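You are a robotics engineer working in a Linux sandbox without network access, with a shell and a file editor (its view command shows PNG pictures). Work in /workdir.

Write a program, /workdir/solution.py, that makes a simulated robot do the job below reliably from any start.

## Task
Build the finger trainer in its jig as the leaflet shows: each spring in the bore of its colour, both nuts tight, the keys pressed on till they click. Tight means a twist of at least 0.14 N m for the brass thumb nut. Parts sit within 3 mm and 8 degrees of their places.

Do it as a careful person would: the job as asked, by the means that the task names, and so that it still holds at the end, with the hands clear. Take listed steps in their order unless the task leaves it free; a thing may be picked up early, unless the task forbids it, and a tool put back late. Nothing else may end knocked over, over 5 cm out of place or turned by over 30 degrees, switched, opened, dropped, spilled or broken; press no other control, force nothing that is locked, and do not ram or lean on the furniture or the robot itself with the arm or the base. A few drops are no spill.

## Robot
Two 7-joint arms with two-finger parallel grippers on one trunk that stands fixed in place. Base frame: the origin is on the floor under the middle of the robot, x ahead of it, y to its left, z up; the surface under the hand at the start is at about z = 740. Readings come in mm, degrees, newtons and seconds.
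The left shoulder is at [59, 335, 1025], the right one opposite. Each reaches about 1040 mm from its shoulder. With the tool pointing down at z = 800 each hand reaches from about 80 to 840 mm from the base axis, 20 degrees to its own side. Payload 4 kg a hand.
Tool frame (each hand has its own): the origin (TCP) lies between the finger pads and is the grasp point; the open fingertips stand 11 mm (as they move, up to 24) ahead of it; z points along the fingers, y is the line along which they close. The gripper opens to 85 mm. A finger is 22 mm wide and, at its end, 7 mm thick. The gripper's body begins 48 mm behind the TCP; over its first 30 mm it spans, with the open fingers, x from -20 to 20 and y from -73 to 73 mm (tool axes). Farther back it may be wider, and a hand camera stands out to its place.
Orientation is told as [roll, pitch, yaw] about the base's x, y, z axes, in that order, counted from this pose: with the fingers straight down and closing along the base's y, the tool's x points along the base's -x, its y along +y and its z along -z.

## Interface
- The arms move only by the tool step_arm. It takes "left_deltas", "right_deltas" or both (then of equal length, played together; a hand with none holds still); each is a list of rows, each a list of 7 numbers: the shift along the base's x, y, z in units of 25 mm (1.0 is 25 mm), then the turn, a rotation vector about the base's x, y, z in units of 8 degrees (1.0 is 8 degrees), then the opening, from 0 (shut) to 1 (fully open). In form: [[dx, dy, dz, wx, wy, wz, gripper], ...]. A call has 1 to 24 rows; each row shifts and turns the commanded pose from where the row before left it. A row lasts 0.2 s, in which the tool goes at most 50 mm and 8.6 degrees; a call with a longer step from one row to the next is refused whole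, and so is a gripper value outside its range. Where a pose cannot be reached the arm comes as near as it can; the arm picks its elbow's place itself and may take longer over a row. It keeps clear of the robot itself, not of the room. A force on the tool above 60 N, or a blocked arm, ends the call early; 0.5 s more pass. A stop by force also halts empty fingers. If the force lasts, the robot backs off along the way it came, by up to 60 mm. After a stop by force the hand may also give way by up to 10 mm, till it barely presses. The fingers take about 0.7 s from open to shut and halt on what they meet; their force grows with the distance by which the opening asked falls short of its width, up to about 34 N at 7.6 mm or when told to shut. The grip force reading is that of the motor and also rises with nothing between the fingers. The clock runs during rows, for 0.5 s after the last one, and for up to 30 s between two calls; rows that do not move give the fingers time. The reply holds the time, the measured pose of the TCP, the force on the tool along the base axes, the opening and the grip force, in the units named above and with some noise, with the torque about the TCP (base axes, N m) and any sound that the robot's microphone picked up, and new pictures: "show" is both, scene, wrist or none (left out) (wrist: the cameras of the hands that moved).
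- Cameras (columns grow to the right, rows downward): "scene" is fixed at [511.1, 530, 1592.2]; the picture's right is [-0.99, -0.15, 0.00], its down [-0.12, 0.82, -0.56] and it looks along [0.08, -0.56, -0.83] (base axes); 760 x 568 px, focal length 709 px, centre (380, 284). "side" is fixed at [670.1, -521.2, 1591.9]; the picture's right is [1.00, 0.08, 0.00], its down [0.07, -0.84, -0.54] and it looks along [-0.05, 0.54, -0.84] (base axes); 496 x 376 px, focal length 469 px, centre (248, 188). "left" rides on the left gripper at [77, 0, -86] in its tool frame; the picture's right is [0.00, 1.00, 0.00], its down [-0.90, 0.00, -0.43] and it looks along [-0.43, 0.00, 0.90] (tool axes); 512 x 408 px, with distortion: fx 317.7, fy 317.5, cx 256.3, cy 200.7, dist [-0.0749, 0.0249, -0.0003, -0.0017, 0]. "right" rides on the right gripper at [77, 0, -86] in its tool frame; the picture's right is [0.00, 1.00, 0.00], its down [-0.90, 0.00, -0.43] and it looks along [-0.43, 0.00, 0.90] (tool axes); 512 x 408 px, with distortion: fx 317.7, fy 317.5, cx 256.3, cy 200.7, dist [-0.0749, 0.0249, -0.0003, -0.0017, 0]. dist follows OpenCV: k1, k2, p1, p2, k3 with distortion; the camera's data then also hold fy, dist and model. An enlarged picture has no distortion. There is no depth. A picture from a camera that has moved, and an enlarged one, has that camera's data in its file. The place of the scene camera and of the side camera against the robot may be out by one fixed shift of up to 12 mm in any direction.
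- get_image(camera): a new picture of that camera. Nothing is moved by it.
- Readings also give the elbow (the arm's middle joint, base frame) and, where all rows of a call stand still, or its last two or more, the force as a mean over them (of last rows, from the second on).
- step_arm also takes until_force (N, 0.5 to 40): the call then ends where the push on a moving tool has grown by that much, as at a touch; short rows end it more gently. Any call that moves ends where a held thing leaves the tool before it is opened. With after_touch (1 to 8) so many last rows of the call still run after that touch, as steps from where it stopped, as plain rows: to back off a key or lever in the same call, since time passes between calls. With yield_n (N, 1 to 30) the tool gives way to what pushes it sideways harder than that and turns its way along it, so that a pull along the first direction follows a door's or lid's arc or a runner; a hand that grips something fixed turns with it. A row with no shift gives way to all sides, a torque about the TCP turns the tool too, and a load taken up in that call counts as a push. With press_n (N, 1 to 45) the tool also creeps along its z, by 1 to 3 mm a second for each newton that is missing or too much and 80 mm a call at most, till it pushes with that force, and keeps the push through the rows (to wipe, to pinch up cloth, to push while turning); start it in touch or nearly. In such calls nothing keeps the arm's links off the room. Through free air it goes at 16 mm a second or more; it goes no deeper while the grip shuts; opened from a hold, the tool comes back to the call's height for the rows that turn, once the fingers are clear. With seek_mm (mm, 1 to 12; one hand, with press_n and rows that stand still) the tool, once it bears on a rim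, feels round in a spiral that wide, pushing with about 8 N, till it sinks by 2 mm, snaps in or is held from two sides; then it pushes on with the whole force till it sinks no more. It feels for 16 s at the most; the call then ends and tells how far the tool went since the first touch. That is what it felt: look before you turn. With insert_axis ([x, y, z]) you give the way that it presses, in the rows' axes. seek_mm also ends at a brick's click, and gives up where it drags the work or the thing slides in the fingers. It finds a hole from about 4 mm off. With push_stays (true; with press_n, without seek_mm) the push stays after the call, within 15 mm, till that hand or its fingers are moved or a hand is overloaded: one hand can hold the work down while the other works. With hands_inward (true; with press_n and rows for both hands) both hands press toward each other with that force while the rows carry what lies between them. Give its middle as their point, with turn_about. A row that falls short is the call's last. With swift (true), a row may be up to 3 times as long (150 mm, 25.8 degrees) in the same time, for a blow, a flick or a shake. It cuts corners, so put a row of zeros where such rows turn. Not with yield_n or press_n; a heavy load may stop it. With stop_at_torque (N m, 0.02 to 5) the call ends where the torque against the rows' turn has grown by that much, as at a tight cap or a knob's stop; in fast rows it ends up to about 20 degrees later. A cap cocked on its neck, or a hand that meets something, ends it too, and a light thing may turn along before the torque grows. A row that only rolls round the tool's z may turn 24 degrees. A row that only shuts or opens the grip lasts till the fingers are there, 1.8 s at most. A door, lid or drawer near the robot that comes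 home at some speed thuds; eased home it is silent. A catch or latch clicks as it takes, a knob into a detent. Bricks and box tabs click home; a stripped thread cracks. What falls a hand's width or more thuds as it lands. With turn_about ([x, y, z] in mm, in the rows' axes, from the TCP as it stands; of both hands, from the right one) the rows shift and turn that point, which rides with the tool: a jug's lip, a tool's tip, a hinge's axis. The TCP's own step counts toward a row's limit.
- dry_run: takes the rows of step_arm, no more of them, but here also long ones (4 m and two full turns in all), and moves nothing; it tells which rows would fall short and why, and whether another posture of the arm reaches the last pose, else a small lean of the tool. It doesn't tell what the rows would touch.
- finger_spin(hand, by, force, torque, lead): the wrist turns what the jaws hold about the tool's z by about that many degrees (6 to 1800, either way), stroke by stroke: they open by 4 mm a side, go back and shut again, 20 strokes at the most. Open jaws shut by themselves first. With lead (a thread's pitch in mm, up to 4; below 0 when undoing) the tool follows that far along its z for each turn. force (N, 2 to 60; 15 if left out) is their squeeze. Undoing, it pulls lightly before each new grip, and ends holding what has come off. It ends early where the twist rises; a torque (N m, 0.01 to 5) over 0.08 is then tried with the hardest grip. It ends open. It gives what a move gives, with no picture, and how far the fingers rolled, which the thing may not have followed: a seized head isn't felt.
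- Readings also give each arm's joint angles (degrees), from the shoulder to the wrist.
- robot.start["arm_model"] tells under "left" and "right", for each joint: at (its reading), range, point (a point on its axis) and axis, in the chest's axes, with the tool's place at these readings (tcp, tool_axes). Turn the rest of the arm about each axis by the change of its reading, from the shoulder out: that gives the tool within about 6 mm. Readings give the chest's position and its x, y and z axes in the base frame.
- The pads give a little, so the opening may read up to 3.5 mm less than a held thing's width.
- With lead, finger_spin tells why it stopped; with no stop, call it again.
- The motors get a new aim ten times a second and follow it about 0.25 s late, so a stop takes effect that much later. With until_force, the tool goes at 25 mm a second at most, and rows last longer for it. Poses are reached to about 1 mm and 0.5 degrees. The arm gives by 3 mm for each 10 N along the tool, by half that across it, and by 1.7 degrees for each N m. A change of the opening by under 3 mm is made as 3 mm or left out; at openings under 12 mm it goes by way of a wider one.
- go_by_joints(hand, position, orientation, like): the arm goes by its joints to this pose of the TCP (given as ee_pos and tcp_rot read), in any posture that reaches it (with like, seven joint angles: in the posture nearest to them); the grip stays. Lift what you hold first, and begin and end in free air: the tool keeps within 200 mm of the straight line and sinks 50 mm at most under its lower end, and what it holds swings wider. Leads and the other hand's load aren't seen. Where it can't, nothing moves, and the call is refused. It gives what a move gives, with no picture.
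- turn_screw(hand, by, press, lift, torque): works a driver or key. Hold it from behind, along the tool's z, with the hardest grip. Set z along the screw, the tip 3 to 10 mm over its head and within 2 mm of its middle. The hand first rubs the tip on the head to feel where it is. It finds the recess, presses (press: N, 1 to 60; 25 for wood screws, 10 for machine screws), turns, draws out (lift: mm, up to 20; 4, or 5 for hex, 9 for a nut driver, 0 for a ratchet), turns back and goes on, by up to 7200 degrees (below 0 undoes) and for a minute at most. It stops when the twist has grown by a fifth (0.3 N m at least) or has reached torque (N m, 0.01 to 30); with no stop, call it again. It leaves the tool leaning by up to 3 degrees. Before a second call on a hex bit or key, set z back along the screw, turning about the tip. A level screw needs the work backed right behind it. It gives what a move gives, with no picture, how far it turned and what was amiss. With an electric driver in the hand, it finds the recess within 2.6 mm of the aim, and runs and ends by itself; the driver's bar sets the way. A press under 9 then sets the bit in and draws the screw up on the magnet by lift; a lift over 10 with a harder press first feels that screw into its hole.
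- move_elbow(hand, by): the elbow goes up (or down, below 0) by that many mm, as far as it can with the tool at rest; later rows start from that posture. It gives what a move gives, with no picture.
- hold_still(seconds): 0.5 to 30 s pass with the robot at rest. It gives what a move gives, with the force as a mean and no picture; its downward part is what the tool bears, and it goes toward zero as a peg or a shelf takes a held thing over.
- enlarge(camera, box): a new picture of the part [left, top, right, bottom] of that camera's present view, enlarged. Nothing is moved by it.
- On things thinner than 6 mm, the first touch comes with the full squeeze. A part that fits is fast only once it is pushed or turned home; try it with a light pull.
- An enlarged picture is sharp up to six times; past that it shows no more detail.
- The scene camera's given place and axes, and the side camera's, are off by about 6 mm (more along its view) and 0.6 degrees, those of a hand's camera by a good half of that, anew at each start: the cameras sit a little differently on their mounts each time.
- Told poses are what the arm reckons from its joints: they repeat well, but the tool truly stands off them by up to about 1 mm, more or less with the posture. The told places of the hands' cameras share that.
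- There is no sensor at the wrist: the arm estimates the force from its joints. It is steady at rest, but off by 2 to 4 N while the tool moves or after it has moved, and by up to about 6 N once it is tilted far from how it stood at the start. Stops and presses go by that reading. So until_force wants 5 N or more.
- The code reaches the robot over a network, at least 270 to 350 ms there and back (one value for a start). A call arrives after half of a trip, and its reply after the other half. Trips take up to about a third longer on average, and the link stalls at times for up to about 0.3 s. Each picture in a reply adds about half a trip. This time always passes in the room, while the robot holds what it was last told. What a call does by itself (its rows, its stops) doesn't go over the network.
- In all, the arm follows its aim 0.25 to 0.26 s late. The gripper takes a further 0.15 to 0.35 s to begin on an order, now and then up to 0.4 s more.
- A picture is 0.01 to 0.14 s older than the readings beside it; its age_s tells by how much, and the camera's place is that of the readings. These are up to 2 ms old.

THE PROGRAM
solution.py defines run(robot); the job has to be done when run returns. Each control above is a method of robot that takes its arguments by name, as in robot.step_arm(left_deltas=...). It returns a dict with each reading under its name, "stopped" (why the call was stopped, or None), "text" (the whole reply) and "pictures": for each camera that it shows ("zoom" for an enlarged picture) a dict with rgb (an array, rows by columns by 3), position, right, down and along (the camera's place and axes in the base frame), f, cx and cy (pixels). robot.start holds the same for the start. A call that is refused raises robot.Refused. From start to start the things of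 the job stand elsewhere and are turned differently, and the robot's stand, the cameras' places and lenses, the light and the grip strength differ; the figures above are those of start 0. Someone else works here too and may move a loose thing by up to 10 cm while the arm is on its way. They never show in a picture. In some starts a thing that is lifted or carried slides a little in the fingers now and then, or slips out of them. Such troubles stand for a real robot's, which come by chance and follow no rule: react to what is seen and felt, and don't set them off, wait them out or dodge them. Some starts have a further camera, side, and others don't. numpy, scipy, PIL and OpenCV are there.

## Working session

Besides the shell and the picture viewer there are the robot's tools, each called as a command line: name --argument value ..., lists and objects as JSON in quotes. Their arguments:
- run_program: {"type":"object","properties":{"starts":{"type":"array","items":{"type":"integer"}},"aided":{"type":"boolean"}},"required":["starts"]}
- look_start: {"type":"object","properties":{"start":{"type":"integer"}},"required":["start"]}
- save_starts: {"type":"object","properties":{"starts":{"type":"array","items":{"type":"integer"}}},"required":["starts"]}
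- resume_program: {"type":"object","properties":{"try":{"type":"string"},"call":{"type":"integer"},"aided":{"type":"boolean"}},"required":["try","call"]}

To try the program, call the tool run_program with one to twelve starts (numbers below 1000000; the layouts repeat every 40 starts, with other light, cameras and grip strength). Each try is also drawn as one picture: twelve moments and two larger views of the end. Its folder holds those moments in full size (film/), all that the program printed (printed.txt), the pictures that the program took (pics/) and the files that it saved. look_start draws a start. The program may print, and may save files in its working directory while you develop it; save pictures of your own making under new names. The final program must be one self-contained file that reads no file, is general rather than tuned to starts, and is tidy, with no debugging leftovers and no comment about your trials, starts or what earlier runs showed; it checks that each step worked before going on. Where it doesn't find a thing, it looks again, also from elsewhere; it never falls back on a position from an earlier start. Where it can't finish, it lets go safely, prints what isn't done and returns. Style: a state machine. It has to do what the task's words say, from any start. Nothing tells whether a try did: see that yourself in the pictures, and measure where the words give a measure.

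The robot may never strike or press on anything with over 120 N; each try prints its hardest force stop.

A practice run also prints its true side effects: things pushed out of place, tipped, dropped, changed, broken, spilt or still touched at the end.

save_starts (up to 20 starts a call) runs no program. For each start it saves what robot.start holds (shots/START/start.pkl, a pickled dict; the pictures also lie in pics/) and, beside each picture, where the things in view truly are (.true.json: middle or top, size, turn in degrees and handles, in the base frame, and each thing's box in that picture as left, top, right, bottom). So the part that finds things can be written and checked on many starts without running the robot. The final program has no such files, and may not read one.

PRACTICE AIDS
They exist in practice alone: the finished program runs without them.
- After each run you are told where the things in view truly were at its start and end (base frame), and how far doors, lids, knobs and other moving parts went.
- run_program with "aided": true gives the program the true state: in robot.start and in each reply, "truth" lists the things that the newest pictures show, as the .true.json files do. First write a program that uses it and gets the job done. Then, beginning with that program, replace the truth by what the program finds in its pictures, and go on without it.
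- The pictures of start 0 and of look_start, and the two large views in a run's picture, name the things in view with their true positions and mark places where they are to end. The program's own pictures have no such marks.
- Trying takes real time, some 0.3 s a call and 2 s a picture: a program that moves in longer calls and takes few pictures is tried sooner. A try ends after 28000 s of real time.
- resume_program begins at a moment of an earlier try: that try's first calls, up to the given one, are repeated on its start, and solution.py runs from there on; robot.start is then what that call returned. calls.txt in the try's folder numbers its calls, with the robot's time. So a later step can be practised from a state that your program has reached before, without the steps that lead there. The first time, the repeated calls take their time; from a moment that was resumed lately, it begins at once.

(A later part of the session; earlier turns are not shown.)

```bash
cd /workdir && ls -la . src old && cat src/a_geometry.py src/b_vision.py
```

```text
.:
total 188
drwxr-xr-x  9 agent agent  4096 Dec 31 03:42 .
drwxr-xr-x 22 root  root   4096 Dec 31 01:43 ..
-rwxr-xr-x  1 agent agent   206 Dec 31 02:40 build.sh
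-rw-r--r--  1 agent agent   161 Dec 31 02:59 cat2.py
-rw-r--r--  1 agent agent 26888 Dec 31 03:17 core.py
-rw-r--r--  1 agent agent  2591 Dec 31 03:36 cs.py
-rw-r--r--  1 agent agent  3756 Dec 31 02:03 devlib.py
-rw-r--r--  1 agent agent  1193 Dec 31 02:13 dl.py
-rw-r--r--  1 agent agent  1447 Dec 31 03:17 exp.py
-rw-r--r--  1 agent agent  3044 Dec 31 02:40 exp_lib.py
-rw-r--r--  1 agent agent  2332 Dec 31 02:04 g1.py
-rw-r--r--  1 agent agent  3289 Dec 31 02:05 g2.py
-rw-r--r--  1 agent agent  2003 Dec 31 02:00 jigs.json
-rw-r--r--  1 agent agent  2069 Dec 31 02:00 jigs.py
-rw-r--r--  1 agent agent  1470 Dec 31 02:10 lm.py
-rw-r--r--  1 agent agent   353 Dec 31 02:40 mkstate.py
-rw-r--r--  1 agent agent  1099 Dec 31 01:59 mont.py
-rw-r--r--  1 agent agent  1171 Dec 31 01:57 montage.py
drwxr-xr-x  3 agent agent  4096 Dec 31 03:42 old
drwxr-xr-x  2 agent agent  4096 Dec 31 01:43 pics
-rw-r--r--  1 agent agent   810 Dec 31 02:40 reach_plate.py
drwxr-xr-x 19 agent agent  4096 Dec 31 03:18 runs
-rw-r--r--  1 agent agent   517 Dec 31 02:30 sf.py
drwxr-xr-x 42 agent agent  4096 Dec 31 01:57 shots
-rw-r--r--  1 agent agent 31790 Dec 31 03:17 solution.py
drwxr-xr-x  2 agent agent  4096 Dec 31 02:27 src
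drwxr-xr-x  3 agent agent  4096 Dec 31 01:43 start0
-rw-r--r--  1 agent agent  3455 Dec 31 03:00 state.py
-rw-r--r--  1 agent agent   516 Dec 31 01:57 stats.py
-rw-r--r--  1 agent agent  1471 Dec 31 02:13 t1.py
-rw-r--r--  1 agent agent  1068 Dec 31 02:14 t2.py
drwxr-xr-x  2 agent agent  4096 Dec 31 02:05 view
-rw-r--r--  1 agent agent  4283 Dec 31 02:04 vis.py

old:
total 44
drwxr-xr-x 3 agent agent  4096 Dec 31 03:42 .
drwxr-xr-x 9 agent agent  4096 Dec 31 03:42 ..
-rw-r--r-- 1 agent agent 26888 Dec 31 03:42 core.py
-rw-r--r-- 1 agent agent  3044 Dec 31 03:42 exp_lib.py
drwxr-xr-x 2 agent agent  4096 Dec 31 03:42 src1

src:
total 48
drwxr-xr-x 2 agent agent  4096 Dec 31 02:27 .
drwxr-xr-x 9 agent agent  4096 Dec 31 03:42 ..
-rw-r--r-- 1 agent agent  2997 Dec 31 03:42 a_geometry.py
-rw-r--r-- 1 agent agent 13252 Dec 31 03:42 b_vision.py
-rw-r--r-- 1 agent agent  9576 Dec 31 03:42 c_arm.py
-rw-r--r-- 1 agent agent  3694 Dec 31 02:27 d_shapes.py
-rw-r--r-- 1 agent agent  1895 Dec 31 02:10 z_dev.py
from dataclasses import dataclass
from enum import Enum
from itertools import product

import cv2
import numpy as np
from scipy.ndimage import gaussian_filter1d
from scipy.spatial.transform import Rotation

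# ----------------------------------------------------------------------------
# Geometry.  Lengths are in mm, angles in degrees, poses are 4 x 4 matrices.
# ----------------------------------------------------------------------------

X, Y, Z = np.eye(3)
FINGERS_DOWN = np.diag([-1.0, 1.0, -1.0])


def turn(axis, degrees):
    return Rotation.from_rotvec(unit(axis) * degrees, degrees=True).as_matrix()


def turn_vector(matrix):
    return Rotation.from_matrix(matrix).as_rotvec(degrees=True)


def unit(vector):
    vector = np.asarray(vector, float)
    return vector / (np.linalg.norm(vector, axis=-1, keepdims=True) + 1e-12)


def norm(vector):
    return float(np.linalg.norm(vector))


def pose(place=(0, 0, 0), axes=None):
    matrix = np.eye(4)
    matrix[:3, 3] = place
    if axes is not None:
        matrix[:3, :3] = axes
    return matrix


def small_pose(six):
    return pose(six[:3], Rotation.from_rotvec(six[3:], degrees=True).as_matrix())


def step_between(start, end):
    """The shift and the turn vector, in the base's axes, from one pose to another."""
    return np.r_[end[:3, 3] - start[:3, 3], turn_vector(end[:3, :3] @ start[:3, :3].T)]


def stepped(start, step):
    return pose(start[:3, 3] + step[:3], small_pose(step)[:3, :3] @ start[:3, :3])


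def inverse(matrix):
    return np.linalg.inv(matrix)


def apply(matrix, points):
    return np.asarray(points, float) @ matrix[:3, :3].T + matrix[:3, 3]


def place_of(matrix):
    return matrix[:3, 3].copy()


def shifted(matrix, shift):
    return pose(shift) @ matrix


def heading(vector):
    return float(np.degrees(np.arctan2(vector[1], vector[0])))


def wrap(degrees):
    return (degrees + 180.0) % 360.0 - 180.0


def angle_between(a, b):
    return float(np.degrees(np.arccos(np.clip(unit(a) @ unit(b), -1, 1))))


def attitude(yaw, pitch=0.0, roll=0.0):
    """Tool axes.  The pitch, about the closing line, leans the wrist to the camera's side."""
    return turn(Z, yaw) @ turn(X, roll) @ turn(Y, -pitch) @ FINGERS_DOWN


def attitude_angles(axes):
    yaw, roll, pitch = Rotation.from_matrix(axes @ FINGERS_DOWN).as_euler("ZXY", degrees=True)
    return np.array([yaw, -pitch, roll])


def corners(where, half_length, half_width, height, foot=0.0):
    return apply(where, list(product((-half_length, half_length), (-half_width, half_width), (foot, height))))


def box_distance(points, where, half_length, half_width, height):
    """How far each point lies outside a box that stands on the table; below 0 inside."""
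    local = apply(inverse(where), points)
    beyond = np.stack([abs(local[..., 0]) - half_length, abs(local[..., 1]) - half_width,
                       local[..., 2] - height], -1)
    return np.linalg.norm(np.maximum(beyond, 0), axis=-1) + np.minimum(beyond.max(-1), 0)


# ----------------------------------------------------------------------------
# Pictures, and the fitting of outlines to them
# ----------------------------------------------------------------------------

CAMERA_TILT = 25.49
CAMERA_MOUNT = pose([76.76, 0.0, -86.69], turn(Y, -CAMERA_TILT) @ turn(Z, 90))
CAMERA_SIZE = np.array([512.0, 408.0])
PAD_HALF_WIDTH, PAD_LENGTH, PAD_THICKNESS, PAD_RUBBER = 11.0, 37.35, 6.66, 1.64


def fingertip_reach(opening):
    """How far the fingertips stand ahead of the TCP; they swing on links."""
    return float(np.sqrt(57.49 ** 2 - (opening / 2 - 5.5) ** 2) - 33.3)


# Colours are told against the table's mat, which cancels light and colour cast.
# The arguments are logarithms: red over green, blue over green, and brightness.
COLOURS = {
    "mat": lambda r, b, light: (abs(r - b) < 0.11) & (abs(b) < 0.12),
    "orange": lambda r, b, light: (r > 0.47) & (b < -0.52) & (light > -0.7),
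    "wood": lambda r, b, light: (r > 0.27) & (r < 0.5) & (b < -0.33) & (b > -0.2 - 1.2 * r),
    "black": lambda r, b, light: ~COLOURS["mat"](r, b, light) & (light < -0.3),
    "white": lambda r, b, light: (r - b > 0.12) & (r - b < 0.54) & (r > 0) & (light > -0.2),
    "brass": lambda r, b, light: COLOURS["yellow"](r, b, light) | ((r - b > 0.2) & (light > 0.35)),
    "teal": lambda r, b, light: (r < -0.27) & (abs(b + 0.07) < 0.2),
    "yellow": lambda r, b, light: (r > 0.1) & (r < 0.48) & (b < -0.24 - 1.2 * r),
    "red": lambda r, b, light: (r > 0.55) & (b > -0.1 - 0.5 * r),
    "green": lambda r, b, light: (r < 0.05) & (b < -0.3),
    "blue": lambda r, b, light: b > 0.14,
}


class View:
    """A picture of a hand's camera, with the camera's and the tool's pose."""

    def __init__(self, picture, mount, opening, mat=None):
        self.rgb, self.mat = picture["rgb"], mat
        self.focal = np.array([picture["f"], picture.get("fy", picture["f"])], float)
        self.centre = np.array([picture["cx"], picture["cy"]], float) - 0.5
        self.distortion = np.array(picture.get("dist", np.zeros(5)), float)
        axes = np.stack([picture["right"], picture["down"], picture["along"]], 1)
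        told = pose(picture["position"], Rotation.from_matrix(axes).as_matrix())
        self.tool = told @ inverse(CAMERA_MOUNT)
        self.camera = self.tool @ mount
        self.opening = opening
        self.smooth = cv2.GaussianBlur(self.rgb.astype(np.float32), (0, 0), 1.0)
        self.light = cv2.GaussianBlur((self.rgb.astype(np.float32) / 255) ** 2.2, (0, 0), 1.0)

    @property
    def eye(self):
        return place_of(self.camera)

    def project(self, points):
        seen = apply(inverse(self.camera), points)
        depth = np.maximum(seen[..., 2], 1.0)
        x, y = np.clip(seen[..., 0] / depth, -2, 2), np.clip(seen[..., 1] / depth, -2, 2)
        k1, k2, p1, p2, _ = self.distortion
        r2 = x * x + y * y
        gain = 1 + k1 * r2 + k2 * r2 * r2
        bent = np.stack([x * gain + 2 * p1 * x * y + p2 * (r2 + 2 * x * x),
                         y * gain + p1 * (r2 + 2 * y * y) + 2 * p2 * x * y], -1)
        return self.centre + self.focal * bent

    def point_at(self, pixels, height):
        """Where the rays of these pixels meet the level plane at that height."""
        bent = (np.asarray(pixels, float) - self.centre) / self.focal
        straight = bent
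        for _ in range(4):
            r2 = (straight ** 2).sum(-1, keepdims=True)
            straight = bent / (1 + self.distortion[0] * r2 + self.distortion[1] * r2 * r2)
        rays = np.concatenate([straight, np.ones_like(straight[..., :1])], -1) @ self.camera[:3, :3].T
        return self.eye + rays * (height - self.eye[2]) / np.minimum(rays[..., 2:], -0.05)

    def scale_at(self, point):
        """Pixels for each mm at that point."""
        return self.focal[0] / max(apply(inverse(self.camera), point)[2], 1.0)

    def shows(self, points, margin=4):
        """Which points lie in the picture and not behind the hand's own fingers."""
        pixels = self.project(points)
        size = np.array(self.rgb.shape[1::-1])
        inside = ((pixels > margin) & (pixels < size - margin)).all(-1)
        return inside & ~self.behind_fingers(points)

    def behind_fingers(self, points):
        if self.opening is None:
            return np.zeros(np.shape(points)[:-1], bool)
        to_tool = inverse(self.tool)
        eye = apply(to_tool, self.eye)
        rays = apply(to_tool, points) - eye
        rays = np.where(np.abs(rays) < 1e-6, 1e-6, rays)
        half, tip = self.opening / 2, fingertip_reach(self.opening)
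        hidden = np.zeros(rays.shape[:-1], bool)
        for low, high in (([-11.5, half + 0.6, tip - 38], [11.5, half + 8, tip + 0.3]),
                          ([-8, half + 7, tip - 38], [8, half + 19, tip - 8]),
                          ([-15, half + 1, tip - 70], [15, half + 30, tip - 38])):
            for side in (1, -1):
                a = (np.array(low) * [1, side, 1] - eye) / rays
                b = (np.array(high) * [1, side, 1] - eye) / rays
                enter, leave = np.minimum(a, b).max(-1), np.maximum(a, b).min(-1)
                hidden |= (enter < leave) & (enter < 1) & (leave > 0)
        return hidden

    def sample(self, image, pixels):
        """Values of an image of this view at pixels of any shape (..., 2)."""
        flat = pixels.reshape(-1, 2).astype(np.float32)
        rows = -(-len(flat) // 1024)
        padded = np.zeros((rows * 1024, 2), np.float32)
        padded[:len(flat)] = flat
        values = cv2.remap(image, padded.reshape(rows, 1024, 2), None, cv2.INTER_LINEAR,
                           borderMode=cv2.BORDER_REPLICATE)
        return values.reshape(rows * 1024, -1)[:len(flat)].reshape(pixels.shape[:-1] + image.shape[2:])

    @property
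    def free_rows(self):
        """How many of the picture's rows, from its top, are clear of the fingers."""
        corner = apply(self.tool, [PAD_HALF_WIDTH, 0, fingertip_reach(self.opening)])
        return int(np.clip(self.project(corner)[1] - 5, 1, len(self.rgb)))

    def mat_colour(self):
        tones = np.log(self.smooth[:self.free_rows:2, ::2].reshape(-1, 3) + 4)
        blueness = tones[:, 2] - tones[:, 0]
        return np.median(tones[abs(blueness - np.percentile(blueness, 70)) < 0.1], 0)

    def is_colour(self, name, values):
        red, green, blue = np.moveaxis(np.log(values + 4) - self.mat, -1, 0)
        return COLOURS[name](red - green, blue - green, green)

    def mask(self, name):
        return self.is_colour(name, self.smooth)

    def share(self, name, points):
        """The share of the points in view that have this colour."""
        points = points[self.shows(points, 1)]
        if len(points) == 0:
            return 0.0
        return float(self.is_colour(name, self.sample(self.smooth, self.project(points))).mean())

    def covered_by(self, points, margin=0.0):
        """A mask of the pixels that the points' hull takes up, widened by a margin in mm."""
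        hull = cv2.convexHull(np.round(self.project(points)).astype(np.int32))
        mask = np.zeros(self.rgb.shape[:2], np.uint8)
        cv2.fillConvexPoly(mask, hull, 1)
        cv2.polylines(mask, [hull], True, 1, 1 + int(2 * margin * self.scale_at(points.mean(0))))
        return mask > 0


def line(start, end, count):
    """Points of an edge, each with the edge's direction: an array (count, 2, 3)."""
    start, end = np.array(start, float), np.array(end, float)
    along = (np.arange(count)[:, None] + 0.5) / count
    return np.stack([start + (end - start) * along, np.tile(unit(end - start), (count, 1))], 1)


def arc(centre, radius, count, middle=0.0, half_span=180.0):
    angles = np.radians(middle + half_span * (2 * (np.arange(count) + 0.5) / count - 1))
    cos, sin, flat = np.cos(angles), np.sin(angles), np.zeros(count)
    return np.stack([np.array(centre, float) + radius * np.stack([cos, sin, flat], 1),
                     np.stack([-sin, cos, flat], 1)], 1)


def edges_in_view(view, outline, where):
    """The outline's points in the part's own axes that this view can show."""
    edges = np.concatenate(outline(apply(inverse(where), view.eye)))
    return edges[view.shows(apply(where, edges[:, 0]))]


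def pixel_normals(view, edges, where):
    pixels = view.project(apply(where, edges[:, 0]))
    along = unit(view.project(apply(where, edges[:, 0] + 0.1 * edges[:, 1])) - pixels)
    return pixels, np.stack([along[:, 1], -along[:, 0]], 1)


def nearest_edges(view, pixels, normals, reach):
    """For each pixel, the strongest edge within reach along its normal."""
    reach = max(3, int(reach))
    steps = np.arange(-reach - 3, reach + 4)
    along = np.stack([-normals[:, 1], normals[:, 0]], 1)
    grid = (pixels[:, None, None] + normals[:, None, None] * steps[None, :, None, None]
            + along[:, None, None] * np.arange(-2, 3)[None, None, :, None])
    profile = view.sample(view.light, grid).mean(2)
    slope = np.linalg.norm(gaussian_filter1d(profile, 1.0, axis=1, order=1), axis=2)
    contrast = 116 * slope / (gaussian_filter1d(profile.mean(2), 2.0, axis=1) + 0.004) ** 0.55
    merit = np.sqrt(contrast) * np.exp(-0.5 * (steps / reach) ** 2)
    merit[:, 1:-1] *= (slope[:, 1:-1] >= slope[:, 2:]) & (slope[:, 1:-1] >= slope[:, :-2])
    merit[:, :3] = merit[:, -3:] = 0
    rows, best = np.arange(len(pixels)), merit.argmax(1).clip(1, len(steps) - 2)
    before, peak, after = (slope[rows, best + k] for k in (-1, 0, 1))
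    offset = steps[best] + np.clip(0.5 * (before - after) / (before - 2 * peak + after - 1e-12), -1, 1)
    return pixels + normals * offset[:, None], (merit[rows, best] > 0) & (contrast[rows, best] > 1.0)


def best_match(view, outline, guess, candidates):
    """Of the candidate poses, the one whose outline lies best on the picture's edges."""
    edges = edges_in_view(view, outline, guess)
    if len(edges) < 8:
        return guess
    blur = max(1.0, 0.35 * view.scale_at(place_of(guess)))
    tone = cv2.GaussianBlur(view.smooth, (0, 0), blur)
    slopes = [cv2.Sobel(tone, cv2.CV_32F, *order) * blur / 8 for order in ((1, 0), (0, 1))]
    _, normals = pixel_normals(view, edges, guess)
    points = np.einsum("cij,nj->cni", candidates[:, :3, :3], edges[:, 0]) + candidates[:, None, :3, 3]
    pixels = view.project(points)
    gx, gy = (view.sample(slope, pixels) for slope in slopes)
    across = np.linalg.norm(gx * normals[:, :1] + gy * normals[:, 1:], axis=-1)
    along = np.linalg.norm(gx * normals[:, 1:] - gy * normals[:, :1], axis=-1)
    merit = np.maximum(across - along, 0) / (across + 6.0)
    return candidates[merit.mean(1).argmax()]


def pose_grid(guess, pivot, *ranges):
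    """Poses round a guess; each range is (which of the six freedoms, reach, step)."""
    axes = [np.arange(-round(reach / step), round(reach / step) + 1) * step for _, reach, step in ranges]
    mesh = np.stack(np.meshgrid(*axes, indexing="ij"), -1).reshape(-1, len(ranges))
    six = np.zeros((len(mesh), 6))
    six[:, [freedom for freedom, _, _ in ranges]] = mesh
    moves = np.tile(np.eye(4), (len(mesh), 1, 1))
    moves[:, :3, 3] = six[:, :3]
    moves[:, :3, :3] = Rotation.from_rotvec(six[:, 3:], degrees=True).as_matrix()
    return pivot @ moves @ inverse(pivot) @ guess


def fit_outline(sightings, guess, spread, pivot=None, reaches=(1.2, 0.8, 0.5, 0.4)):
    """Refines a pose so that outlines lie on the edges of their pictures.

    sightings are pairs of a view and an outline.  spread tells how far the pose
    may be off, as three shifts and three turns in the pivot's axes.  Returns
    the pose and the share of the outline that found its edge.
    """
    pivot = guess if pivot is None else pivot
    stiffness = 1 / np.maximum(np.asarray(spread, float), 1e-3) ** 2
    six = np.zeros(6)

    def moved(by):
        return pivot @ small_pose(by) @ inverse(pivot) @ guess

    for reach in reaches:
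        pairs, total = [], 0
        for view, outline in sightings:
            edges = edges_in_view(view, outline, moved(six))
            if len(edges) == 0:
                continue
            scale = view.scale_at(apply(moved(six), edges[:, 0].mean(0)))
            pixels, normals = pixel_normals(view, edges, moved(six))
            found, good = nearest_edges(view, pixels, normals, reach * scale)
            pairs.append((view, edges[good, 0], found[good], normals[good] / scale))
            total += len(edges)
        if sum(len(points) for _, points, _, _ in pairs) < 8:
            return guess, 0.0

        def misses(by):
            where = moved(by)
            return np.concatenate([((view.project(apply(where, points)) - found) * normals).sum(1)
                                   for view, points, found, normals in pairs])

        for width in (reach / 2, reach / 3, reach / 3):
            miss = misses(six)
            slope = np.stack([(misses(six + 1e-3 * step) - miss) / 1e-3 for step in np.eye(6)], 1)
            weight = 1 / (1 + (miss / width) ** 2) ** 2 / 0.2 ** 2
            six = six - np.linalg.solve(slope.T @ (slope * weight[:, None]) + np.diag(stiffness),
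                                        slope.T @ (weight * miss) + stiffness * six)
    return moved(six), float((np.abs(misses(six)) < 0.25).sum() / total)
```

```bash
cd /workdir && cat src/c_arm.py src/d_shapes.py src/z_dev.py build.sh
```

```text
# ----------------------------------------------------------------------------
# An arm with its gripper and its camera
# ----------------------------------------------------------------------------

FULL_OPENING = 85.0
WRIST_TO_TCP = 309.5
EASY_REACH, FULL_REACH = 714.0, 726.0
WORK_PITCH = -18.0
STILL = np.zeros(6)


def finger_outline(opening):
    """The edges of both pads as their camera sees them, in the tool's axes."""
    half, tip, x = opening / 2, fingertip_reach(opening), PAD_HALF_WIDTH
    root, corner = tip - PAD_LENGTH, tip - 3.5
    edges = []
    for side in (1, -1):
        face, rubber, back = (side * (half + depth) for depth in (0.05, PAD_RUBBER, PAD_THICKNESS))
        edges += [line((x, back, tip - 5), (x, back, root + 2), 14),
                  line((x, rubber, tip - 5), (x, rubber, root + 2), 10),
                  line((-x, face, tip - 6), (-x, face, root + 2), 14),
                  line((-5, face, tip), (5, face, tip), 6),
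                  line((x, rubber, corner), (x, back - side, corner), 7),
                  line((x, rubber + side, root), (x, back - side, root), 5)]
    return lambda eye: edges


def hand_points(opening):
    """Points on the skin of the fingers, the gripper's body and the camera, in the tool's axes."""
    half, tip = opening / 2, fingertip_reach(opening)
    points = []
    for back in (0, 5, 12, 20, 30, 40, 50, 60, 72, 84, 96):
        outer = min(half + 7 + 0.46 * max(back - 4, 0), 73)
        thick = PAD_HALF_WIDTH if back < 40 else 20
        points += [(x * thick, side * y, tip - back) for x in (-1, -0.5, 0, 0.5, 1) for side in (1, -1)
                   for y in (half, (half + outer) / 2, outer)]
    points += [point for z in (-92, -120, -150) for point in arc((0, 0, z), 43, 16)[:, 0]]
    return np.concatenate([points, corners(CAMERA_MOUNT, 15, 15, 0, -30)])


class Arm:
    def __init__(self, rig, name):
        self.rig, self.name = rig, name
        self.side = 1 if name == "left" else -1
        self.mount, self.mat = CAMERA_MOUNT, None
        self.lens = rig.robot.start["pictures"][name]
        self.asked_opening = min(FULL_OPENING, self.read("grip_width"))
        self.offset = place_of(View(self.lens, self.mount, None).tool) - self.read("ee_pos")
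        model = rig.robot.start["arm_model"][name]
        self.shoulder = np.array(model["point"][1]) + rig.robot.start["chest position"]
        self.aim, self.free_moves = self.tool, 0

    # Readings

    def read(self, what):
        value = self.rig.readings[f"{self.name}_{what}"]
        return np.array(value, float) if isinstance(value, (list, tuple)) else value

    @property
    def tool(self):
        axes = Rotation.from_euler("xyz", self.read("tcp_rot"), degrees=True).as_matrix()
        return pose(self.read("ee_pos") + self.offset, axes @ FINGERS_DOWN)

    @property
    def opening(self):
        return self.read("grip_width")

    # Reach

    def to_wrist(self, tool):
        return apply(tool, [0, 0, -WRIST_TO_TCP]) - self.shoulder

    def stretch(self, tool):
        return norm(self.to_wrist(tool))

    def twist(self, tool):
        """About how far the last joint stands from its middle at that pose."""
        return wrap(attitude_angles(tool[:3, :3])[0] - heading(self.to_wrist(tool)) - 180)

    def reaches(self, tool):
        return self.stretch(tool) < FULL_REACH and abs(self.twist(tool)) < 152

    def drawn_in(self, tool, reach=EASY_REACH):
        """The pose, shifted level toward the shoulder as far as the reach demands."""
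        wrist = self.to_wrist(tool)
        excess = norm(wrist[:2]) - np.sqrt(max(reach ** 2 - wrist[2] ** 2, 0))
        return shifted(tool, -unit(wrist * [1, 1, 0]) * max(excess, 0))

    # Motion

    def play(self, steps, **options):
        """Plays steps (a shift and a turn vector each); tells why it was stopped, or None."""
        for first in range(0, len(steps), 24):
            batch = steps[first:first + 24]
            rows = [[*map(float, step / [25, 25, 25, 8, 8, 8]), self.asked_opening / FULL_OPENING] for step in batch]
            stopped = self.rig.call("step_arm", **{f"{self.name}_deltas": rows}, **options)
            for step in batch:
                self.aim = stepped(self.aim, step)
            self.follow_aim(afresh=bool(stopped) or "press_n" in options)
            if stopped:
                return stopped
        return None

    def follow_aim(self, afresh):
        """Keeps track of the commanded pose, round which the readings scatter."""
        gap = step_between(self.aim, self.tool)
        self.free_moves = 0 if afresh or abs(gap).max() > 2 else self.free_moves + 1
        self.aim = stepped(self.aim, gap / min(self.free_moves + 1, 5))

    def steps_to(self, poses, speed):
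        steps, here, start = [], self.aim, attitude_angles(self.aim[:3, :3])
        wound = self.side * (160 - self.read("joint angles")[6])
        start[0] = wound + wrap(start[0] - wound)
        for goal in poses:
            end = attitude_angles(goal[:3, :3])
            end[0] = heading(self.to_wrist(goal)) + self.side * 180 + self.twist(goal)
            origin, way = place_of(here), place_of(goal) - place_of(here)
            count = int(np.ceil(max(norm(way) / (speed * 0.2), np.abs(end - start).sum() / 8.0, 1)))
            for share in np.arange(1, count + 1) / count:
                then = pose(origin + share * way, attitude(*(start + share * (end - start))))
                then = self.drawn_in(then, FULL_REACH + 2)
                steps.append(step_between(here, then))
                here = then
            start = end
        return steps

    def go(self, *poses, speed=170.0, rest=0, **options):
        """Goes in straight lines through the poses, at a speed in mm a second."""
        return self.play(self.steps_to(poses, speed) + [STILL] * rest, **options)

    def shift(self, by, speed=60.0, rest=0, **options):
        count = int(np.ceil(max(norm(by) / (speed * 0.2), 1)))
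        return self.play([np.r_[by, 0, 0, 0] / count] * count + [STILL] * rest, **options)

    def travel(self, goal, height):
        """Goes up to a height, across, and down to the goal."""
        over = [self.drawn_in(shifted(end, Z * (height - end[2, 3])))
                for end in (self.aim, goal) if end[2, 3] < height - 1]
        return self.go(*over, goal, rest=1)

    def grip(self, opening):
        self.asked_opening = float(np.clip(opening, 0, FULL_OPENING))
        return self.play([STILL])

    # Camera

    def over(self, eye, axes=None):
        """The tool's pose that brings the camera to a place, or as near as the arm reaches."""
        axes = attitude(90 * self.side, WORK_PITCH) if axes is None else axes
        return self.drawn_in(pose(eye - axes @ place_of(self.mount), axes))

    def view(self, picture):
        return View(picture, self.mount, self.opening, self.mat)

    def look(self):
        """A whole picture; it has to show mostly the mat, which sets the colours."""
        view = self.view(self.rig.robot.get_image(camera=self.name)["pictures"][self.name])
        view.mat = self.mat = view.mat_colour()
        return view

    def look_at(self, points, margin=0.0):
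        """An enlarged picture that holds the points, with a margin in mm."""
        seen = apply(inverse(self.tool @ self.mount), np.reshape(points, (-1, 3)))
        depth = np.maximum(seen[:, 2:], 20.0)
        pixels = self.lens["f"] * seen[:, :2] / depth + [self.lens["cx"], self.lens["cy"]]
        rim = self.lens["f"] * margin / depth
        low, high = (pixels - rim).min(0), (pixels + rim).max(0)
        half = np.clip(((high - low) / CAMERA_SIZE).max(), 1 / 6, 0.98) * CAMERA_SIZE / 2
        middle = np.clip((low + high) / 2, half, CAMERA_SIZE - half)
        box = [int(round(edge)) for edge in np.r_[middle - half, middle + half]]
        return self.view(self.rig.robot.enlarge(camera=self.name, box=box)["pictures"]["zoom"])

    def calibrate(self):
        """Finds how the camera sits on its mount from the fingers; tells if that worked."""
        views = []
        for opening, sides in ((FULL_OPENING, [(1,), (-1,)]), (22.0, [(1, -1)])):
            self.grip(opening)
            tip = fingertip_reach(opening)
            for shown in sides:
                pads = list(product((-PAD_HALF_WIDTH, PAD_HALF_WIDTH), np.multiply(shown, opening / 2 + 4),
                                    (tip, tip - 34)))
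                views.append(self.look_at(apply(self.tool, pads), 9))
        sightings = [(view, finger_outline(view.opening)) for view in views]
        for view in views:
            view.camera, view.tool, view.opening = CAMERA_MOUNT, np.eye(4), None
        grid = pose_grid(np.eye(4), CAMERA_MOUNT, (0, 10, 0.5), (1, 10, 0.5), (2, 10, 2.5))
        fingers, quality = fit_outline(sightings, best_match(*sightings[-1], np.eye(4), grid),
                                       [5, 5, 5, 0.5, 0.5, 0.5], CAMERA_MOUNT, (1.5, 1.2, 0.8, 0.5, 0.4, 0.3))
        self.mount = inverse(fingers) @ CAMERA_MOUNT
        return quality > 0.75


class Rig:
    """The robot with its newest readings."""

    def __init__(self, robot):
        self.robot = robot
        self.readings = robot.start
        self.sounds = ""
        self.arms = self.left, self.right = Arm(self, "left"), Arm(self, "right")

    def call(self, control, **arguments):
        self.readings = getattr(self.robot, control)(**arguments)
        self.sounds += "".join(row for row in self.readings["text"].splitlines() if row.startswith("heard"))
        return self.readings["stopped"]


# ----------------------------------------------------------------------------
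# The parts' shapes.  Each has its origin in the middle of its foot and z up;
# the x of the long ones points to the jig's round end.
# ----------------------------------------------------------------------------

JIG_FLOOR, JIG_DEPTH = 10.0, 14.0
FRAME_HEIGHT, POST_TOP, STUD_TOP, STUD_X = 34.0, 53.0, 70.0, 66.0
BORES_X = (-33.0, -11.0, 11.0, 33.0)
PLATE_THICKNESS = 6.0


def rim(eye, radius, z, count, far=False, half_span=75.0, x=0.0):
    """The stretch of a level circle that faces the eye, or lies away from it."""
    return arc((x, 0, z), radius, count, heading(eye - x * X) + 180 * far, half_span)


def flanks(eye, radius, low, high, count, x=0.0):
    """The two lines at which an upright cylinder ends as seen from the eye."""
    distance = norm((eye - x * X)[:2])
    if distance < 1.5 * radius:
        return []
    spots = [x * X + turn(Z, heading(eye - x * X) + side * np.degrees(np.arccos(radius / distance))) @ X * radius
             for side in (1, -1)]
    return [line(spot + low * Z, spot + high * Z, count) for spot in spots]


def jig_outline(eye):
    z = JIG_DEPTH
    edges = [line((-78.65, -10, z), (-78.65, 10, z), 8), arc((STUD_X, 0, z), 12.65, 12, 0, 85)]
    for side in (1, -1):
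        edges += [line((-84, side * 22, z), (84, side * 22, z), 20),
                  line((side * 90, -16, z), (side * 90, 16, z), 10),
                  line((-75, side * 12.65, z), (64, side * 12.65, z), 20)]
    return edges


def frame_outline(eye):
    z, near = FRAME_HEIGHT, np.sign(eye[1])
    edges = [line((-78, -11, z), (-78, 11, z), 6)]
    for x in BORES_X:
        edges.append(arc((x, 0, z), 6.92, 16))
        for side in (1, -1):
            edges += [line((x - 6, side * 8.5, z + 0.2), (x + 6, side * 8.5, z + 0.2), 4),
                      line((x + side * 7, 9, z + 0.2), (x + side * 7, 12, z + 0.2), 1),
                      line((x + side * 7, -9, z + 0.2), (x + side * 7, -12, z + 0.2), 1)]
    for side in (1, -1):
        edges += [line((side * 42, -near * 12, z), (side * 58, -near * 12, z), 5)]
        edges += flanks(eye, 2.45, POST_TOP + 8, STUD_TOP - 2, 4, side * STUD_X)
        edges.append(rim(eye, 8.0, POST_TOP - 1.5, 8, far=True, x=side * STUD_X))
    if abs(eye[1]) > 30:
        edges.append(line((-70, near * 12, 0), (60, near * 12, 0), 20))
        for x in BORES_X:
            edges += [line((x - 6, near * 12.2, z - 12), (x + 6, near * 12.2, z - 12), 4)]
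            edges += [line((x + end, near * 12.2, z - 11), (x + end, near * 12.2, z - 1), 3) for end in (7, -7)]
    return edges


def plate_outline(eye):
    z = PLATE_THICKNESS
    edges = [arc((x, 0, z), 4.78, 14) for x in BORES_X]
    for side in (1, -1):
        facing = side * eye[1] > 14
        edges += [arc((side * STUD_X, 0, z), 3.15, 10),
                  line((-62, side * 12, 0 if facing else z), (62, side * 12, 0 if facing else z), 24),
                  arc((side * STUD_X, 0, z), 12.0, 8, 90 - side * 90, 70)]
    return edges


def spring_outline(eye):
    return [rim(eye, 6.35, 39.2, 16, far=True, half_span=100), arc((0, 0, 39.2), 4.85, 16),
            rim(eye, 6.35, 0.8, 14), *flanks(eye, 6.2, 3, 37, 8)]


def plunger_outline(eye):
    return [rim(eye, 4.0, 40.5, 12, far=True, half_span=90), *flanks(eye, 4.0, 24, 39, 6),
            rim(eye, 7.45, 12.5, 18, half_span=95)]


def nut_outline(eye):
    return [arc((0, 0, 24), 9.0, 24), arc((0, 0, 24), 2.8, 14), rim(eye, 7.0, 0.3, 8, half_span=50)]


def key_outline(eye):
    return [rim(eye, 9.5, 13.0, 18, far=True, half_span=85), rim(eye, 9.5, 0.4, 18, half_span=80),
            *flanks(eye, 9.5, 1, 12, 4)]


# ---- development harness
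import pickle, time
np.set_printoptions(precision=2, suppress=True, linewidth=200)
KNOWN=('time','_ee_pos','_tcp_rot','_contact_force','_ft_torque','_grip_width','_grip_force','_joint angles','_elbow','chest','allow a turn','mean force')
class Spy:
    def __init__(s,robot,verbose=True):
        s.r=robot; s.start=robot.start; s.Refused=robot.Refused; s.log=[]; s.last=robot.start; s.tag=''; s.n=0; s.verbose=verbose; s.truth=robot.start.get('truth'); s.extra={}
    def __getattr__(s,name):
        f=getattr(s.r,name)
        def call(**kw):
            r=f(**kw); s.n+=1
            if r.get('truth'): s.truth=r['truth']
            if 'time' in r:
                s.last=r
                h=kw.get('hand') or ('left' if 'left_deltas' in kw else 'right')
                extra=[l for l in r['text'].split('\n') if not any(k in l.split(':')[0] for k in KNOWN)]
                o={k:v for k,v in kw.items() if 'deltas' not in k and k!='hand'}
                rows=kw.get(h+'_deltas'); d=''
                if rows: d=f"{len(rows)}x {(np.sum(rows,0)[:3]*25).round(1)}"
                if s.verbose: print(f"  #{s.n} {r['time']:.1f} {h[0]} {name if name!='step_arm' else ''} {d} {o or ''} -> {r[h+'_ee_pos']} {r[h+'_tcp_rot']} F{r[h+'_contact_force']} w{r[h+'_grip_width']} g{r[h+'_grip_force']}",r['stopped'] or '',' | '.join(extra))
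            for c,p in (r.get('pictures') or {}).items():
                p=dict(p); p['cam']=kw.get('camera',c); p['tag']=s.tag; p['call']=s.n; p['truth']=r.get('truth')
                p['state']={k:v for k,v in s.last.items() if k not in('pictures','text','arm_model','truth')}
                s.log.append(p)
            return r
        return call
    def save(s):
        for p in s.log: p['rgb']=cv2.imencode('.png',p['rgb'])[1]
        pickle.dump(s.log,open('log.pkl','wb')); pickle.dump(s.extra,open('extra.pkl','wb'))
#!/bin/bash
cat src/[a-y]_*.py src/z_dev.py exp_lib.py state.py ${1:-exp.py} > solution.py
cat src/[a-y]_*.py src/z_dev.py exp_lib.py > core.py
python3 -c "import ast;ast.parse(open('solution.py').read())"
```

```bash
cd /workdir && cat old/exp_lib.py; echo ------; cat exp.py; echo ------; cat mkstate.py; echo -----; cat stats.py; echo ----; cat lm.py; echo ----; cat sf.py; ls runs shots | head -80
```

```text
def calibrate(arm):
    S=[]
    arm.grip(85)
    for k in (1,-1): S.append(arm.look_at(apply(arm.tool,[[11,k*49,-27],[-11,k*42,11],[11,k*49,11],[-11,k*42,-20]]),9))
    arm.grip(22)
    S.append(arm.look_at(apply(arm.tool,[[11,18,-14],[11,-18,24],[11,-18,-14],[-11,11,-10]]),9))
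    S=[(v,finger_outline(v.opening)) for v in S]
    for v,_ in S: v.camera,v.tool,v.opening=CAMERA_MOUNT,np.eye(4),None
    T=np.eye(4)
    T=best_match(*S[2],T,pose_grid(T,CAMERA_MOUNT,(0,10,.5),(1,10,.5),(2,10,2.5)))
    T,q=fit_outline(S,T,[5,5,5,.5,.5,.5],CAMERA_MOUNT,reaches=(1.5,1.2,.8,.5,.4,.3))
    arm.mount=inverse(T)@CAMERA_MOUNT; print('calib',q)
def six(T): return np.r_[T[:3,3],turn_vector(T[:3,:3])]
def desc(T): return f"{T[:3,3]} yaw {heading(T[:3,0]):.2f} axis {np.degrees(T[:2,2])}"
def tr(spy,name): return [t for t in spy.truth if name in t['name']]
def show(spy,*names):
    for n in names: print('   TRUTH',n,[(t['centre'],t['yaw'],t['tilt']) for t in tr(spy,n)])
def seed(t,z): return pose([*t['centre'][:2],z],turn(Z,t['yaw']))
def pinch(point,axes,width,depth): return pose(point-axes[:,2]*(fingertip_reach(width)-depth),axes)
def box(T,l,w,h): return apply(T,[[a*l,b*w,c*h] for a in(-1,1) for b in(-1,1) for c in(0,1)])
def locate(arm,o,T,dims,bar=False,zs=.3):
    v=arm.look_at(box(T,*dims),6)
    T=best_match(v,o,T,pose_grid(T,T,(0,4,.4),(1,4,.4),*([(5,2,.5)] if bar else [])))
    T,q=fit_outline([(v,o)],T,[2,2,zs,.01,.01,2 if bar else .01]); print('located',desc(T),round(q,2))
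    arm.rig.robot.extra.setdefault('fits',[]).append((len(arm.rig.robot.log)-1,o.__name__,T,arm.mount))
    return T
def inhand(arm,o,H,dims,spread,depth=16):
    T=arm.tool@H
    v=arm.look_at(box(T,*dims),6); T=v.tool@H; piv=v.tool@pose([0,0,depth])
    T,q=fit_outline([(v,o)],T,spread,piv,reaches=(2.5,1.8,1.2,.8,.5,.4))
    H2=inverse(v.tool)@T; print('inhand',desc(T),round(q,2),'change',six(inverse(pose([0,0,depth]))@H2@inverse(H)@pose([0,0,depth])))
    arm.rig.robot.extra.setdefault('fits',[]).append((len(arm.rig.robot.log)-1,o.__name__,T,arm.mount))
    return H2
def settle(arm,goal,n=2):
    for i in range(n):
        arm.go(goal,speed=60,rest=1)
        if norm((place_of(arm.tool)-place_of(goal))[:2])<0.4: break
def seek(arm,n=6,w=3,rows=2):
    return arm.play([(np.zeros(3),np.zeros(3))]*rows,press_n=n,seek_mm=w,insert_axis=[0,0,-1])
def checkpoint(spy,rig,**kw):
    spy.extra.setdefault('states',{})[spy.n]=dict(kw,arms={a.name:{k:(v if k!='lens' else {x:y for x,y in v.items() if x!='rgb'}) for k,v in vars(a).items() if k!='rig'} for a in (rig.left,rig.right)})
    spy.extra['states']=pickle.loads(pickle.dumps(spy.extra['states'])); print('CHECKPOINT',spy.n)
def restore(spy,blob,n):
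    import base64
    st=pickle.loads(base64.b64decode(blob)); rig=Rig.__new__(Rig); rig.robot=spy; rig.readings=spy.start; spy.n=n
    for nm,d in st['arms'].items():
        a=Arm.__new__(Arm); vars(a).update(d); a.rig=rig; setattr(rig,nm,a)
    return rig,st
def run(robot):
    spy=Spy(robot)
    try: go(spy)
    finally: spy.save()
------
def go(spy):
    rig,st=restore(spy,BLOB,BLOBN); L,R=rig.left,rig.right; J,F=st['J'],st['F']
    R.yaw=-154; R.asked_opening=28
    O=np.zeros(3); N=pose([700.6,-65.6,809.4])
    def nut():
        L.look_at(box(N,9,9,14),16); return [t['yaw'] for t in tr(spy,'nut')][1]-tr(spy,'frame')[0]['yaw']
    G=pinch(apply(N,[0,0,12]),attitude(-30),19,0)
    R.go(shifted(G,[0,0,8])); settle(R,G)
    spy.verbose=False
    def stroke(th,step,n):
        y=R.angles()[0]; s=R.play([(O,np.array([0,0,-step]))]*n,stop_at_torque=th)
        return ('STOP' if s else 'ran ',round(y-R.angles()[0],1),R.read('ft_torque')[2],[l for l in rig.readings['text'].split('\n') if 'heard' in l])
    for th in (.1,.15,.2,.3):
        R.go(G)
        print('free',th,[stroke(th,6,8) for i in range(3)])
    R.go(G); settle(R,G); R.grip(0); print('nut',nut())
    for th in (.1,.15,.2,.25,.3,.35,.4,.5,.7):
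        for i in range(2):
            if R.angles()[0]<-200:
                R.grip(28); R.go(G); settle(R,G); R.grip(0)
            print('grip',th,stroke(th,6,8),nut(),R.read('grip_force'),R.opening)
    for step in (12,24):
      for th in (.3,.4,.5,.7):
        R.grip(28); R.go(G); settle(R,G); R.grip(0)
        print('grip fast',step,th,stroke(th,step,5),nut())
    spy.verbose=True
    for th in (.25,.35,.6):
        R.grip(28); R.go(G); settle(R,G)
        rig.call('finger_spin',hand='right',by=180,lead=0.8,force=30,torque=th); R.yaw=-135; print(nut())
------
import sys,glob,pickle,base64
E=pickle.load(open(glob.glob('runs/'+sys.argv[1]+'*')[0]+'/extra.pkl','rb')); n=int(sys.argv[2])
st=E['states'][n] if 'states' in E else E['state']
for a in st['arms'].values(): a['lens']={k:v for k,v in a['lens'].items() if k!='rgb'}
open('state.py','w').write(f"BLOB={base64.b64encode(pickle.dumps(st))!r}\nBLOBN={n}\n")
-----
import json,glob,collections,numpy as np
def truth(i):
    return json.load(open(f'shots/{i}/pics/000_scene.true.json'))['things']
if __name__=='__main__':
  S=collections.defaultdict(list)
  for i in range(40):
    T=truth(i)
    s=''
    for t in T:
        S[t['name']].append(t['centre']+t['size']+[t['yaw']])
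        if t['name'][0:3] in('bla','sil','red','gre'): s+=f" {t['name'][:5]} {t['centre']} {t['yaw']}"
    print(i,len(T),s)
  for k,v in S.items():
    v=np.array(v); print(k,len(v),v.min(0),v.max(0))
----
import sys,pickle,cv2,numpy as np
def lm(run,sel,out,cols=3,scale=1.0,rot=False):
    L=pickle.load(open(f'{run}/log.pkl','rb'))
    idx=[i for i,p in enumerate(L) if (i in sel if isinstance(sel,(list,range)) else any(p['tag'].startswith(s) for s in sel.split(',')))]
    ims=[]
    for i in idx:
        im=L[i]['rgb']; im=(im if im.ndim==3 else cv2.imdecode(im,1))[:,:,::-1]
        if rot: im=im[::-1,::-1]
        s=min(1,410/im.shape[0],512/im.shape[1])
        if s<1: im=cv2.resize(im,None,fx=s,fy=s,interpolation=cv2.INTER_AREA)
        c=np.zeros((410,512,3),np.uint8); c[:im.shape[0],:im.shape[1]]=im[:410,:512]
        cv2.putText(c,f"{i} {L[i]['tag']}",(3,18),0,0.6,(0,0,255),2); ims.append(c)
    while len(ims)%cols: ims.append(np.zeros_like(ims[0]))
    M=np.vstack([np.hstack(ims[i:i+cols]) for i in range(0,len(ims),cols)])
    if scale!=1: M=cv2.resize(M,None,fx=scale,fy=scale,interpolation=cv2.INTER_AREA if scale<1 else cv2.INTER_CUBIC)
    cv2.imwrite(out,M); print(idx)
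if __name__=='__main__':
    import argparse,glob
    a=argparse.ArgumentParser(); a.add_argument('run'); a.add_argument('sel'); a.add_argument('-o',default='view/a.png'); a.add_argument('-c',type=int,default=3); a.add_argument('-s',type=float,default=1); a.add_argument('-r',action='store_true')
    a=a.parse_args(); run=glob.glob(f'runs/{a.run}*')[0]
    sel=eval('list('+a.sel+')') if a.sel[0] in '[' or a.sel.startswith('range') else a.sel
    lm(run,sel,a.o,a.c,a.s,a.r)
----
import sys,glob,core,dl,numpy as np
from core import *
run=glob.glob('runs/'+sys.argv[1]+'*')[0]; L=dl.load(run); E=dl.extra(run)
sel=eval(sys.argv[2]) if len(sys.argv)>2 else None
items=[]
for k,(i,o,T,m) in enumerate(E['fits']):
    if sel is not None and k not in sel: continue
    p=L[i]; v=View(p,m,p['state'][p['cam']+'_grip_width'])
    items.append((v,[(getattr(core,o),T)],f'{k}/{i} {o}'))
dl.draw(items,'view/a.png',int(sys.argv[3]) if len(sys.argv)>3 else 4,float(sys.argv[4]) if len(sys.argv)>4 else .75)
runs:
003_start0
004_start0
005_start0
006_start1
007_start2
007_start22
007_start26
007_start3
007_start30
007_start33
007_start4
008_start0
009_start0
010_start0
011_start0
012_start0
013_start0

shots:
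0
1
10
11
12
13
14
15
16
17
18
19
2
20
21
22
23
24
25
26
27
28
29
3
30
31
32
33
34
35
36
37
38
39
4
5
6
7
8
9
```

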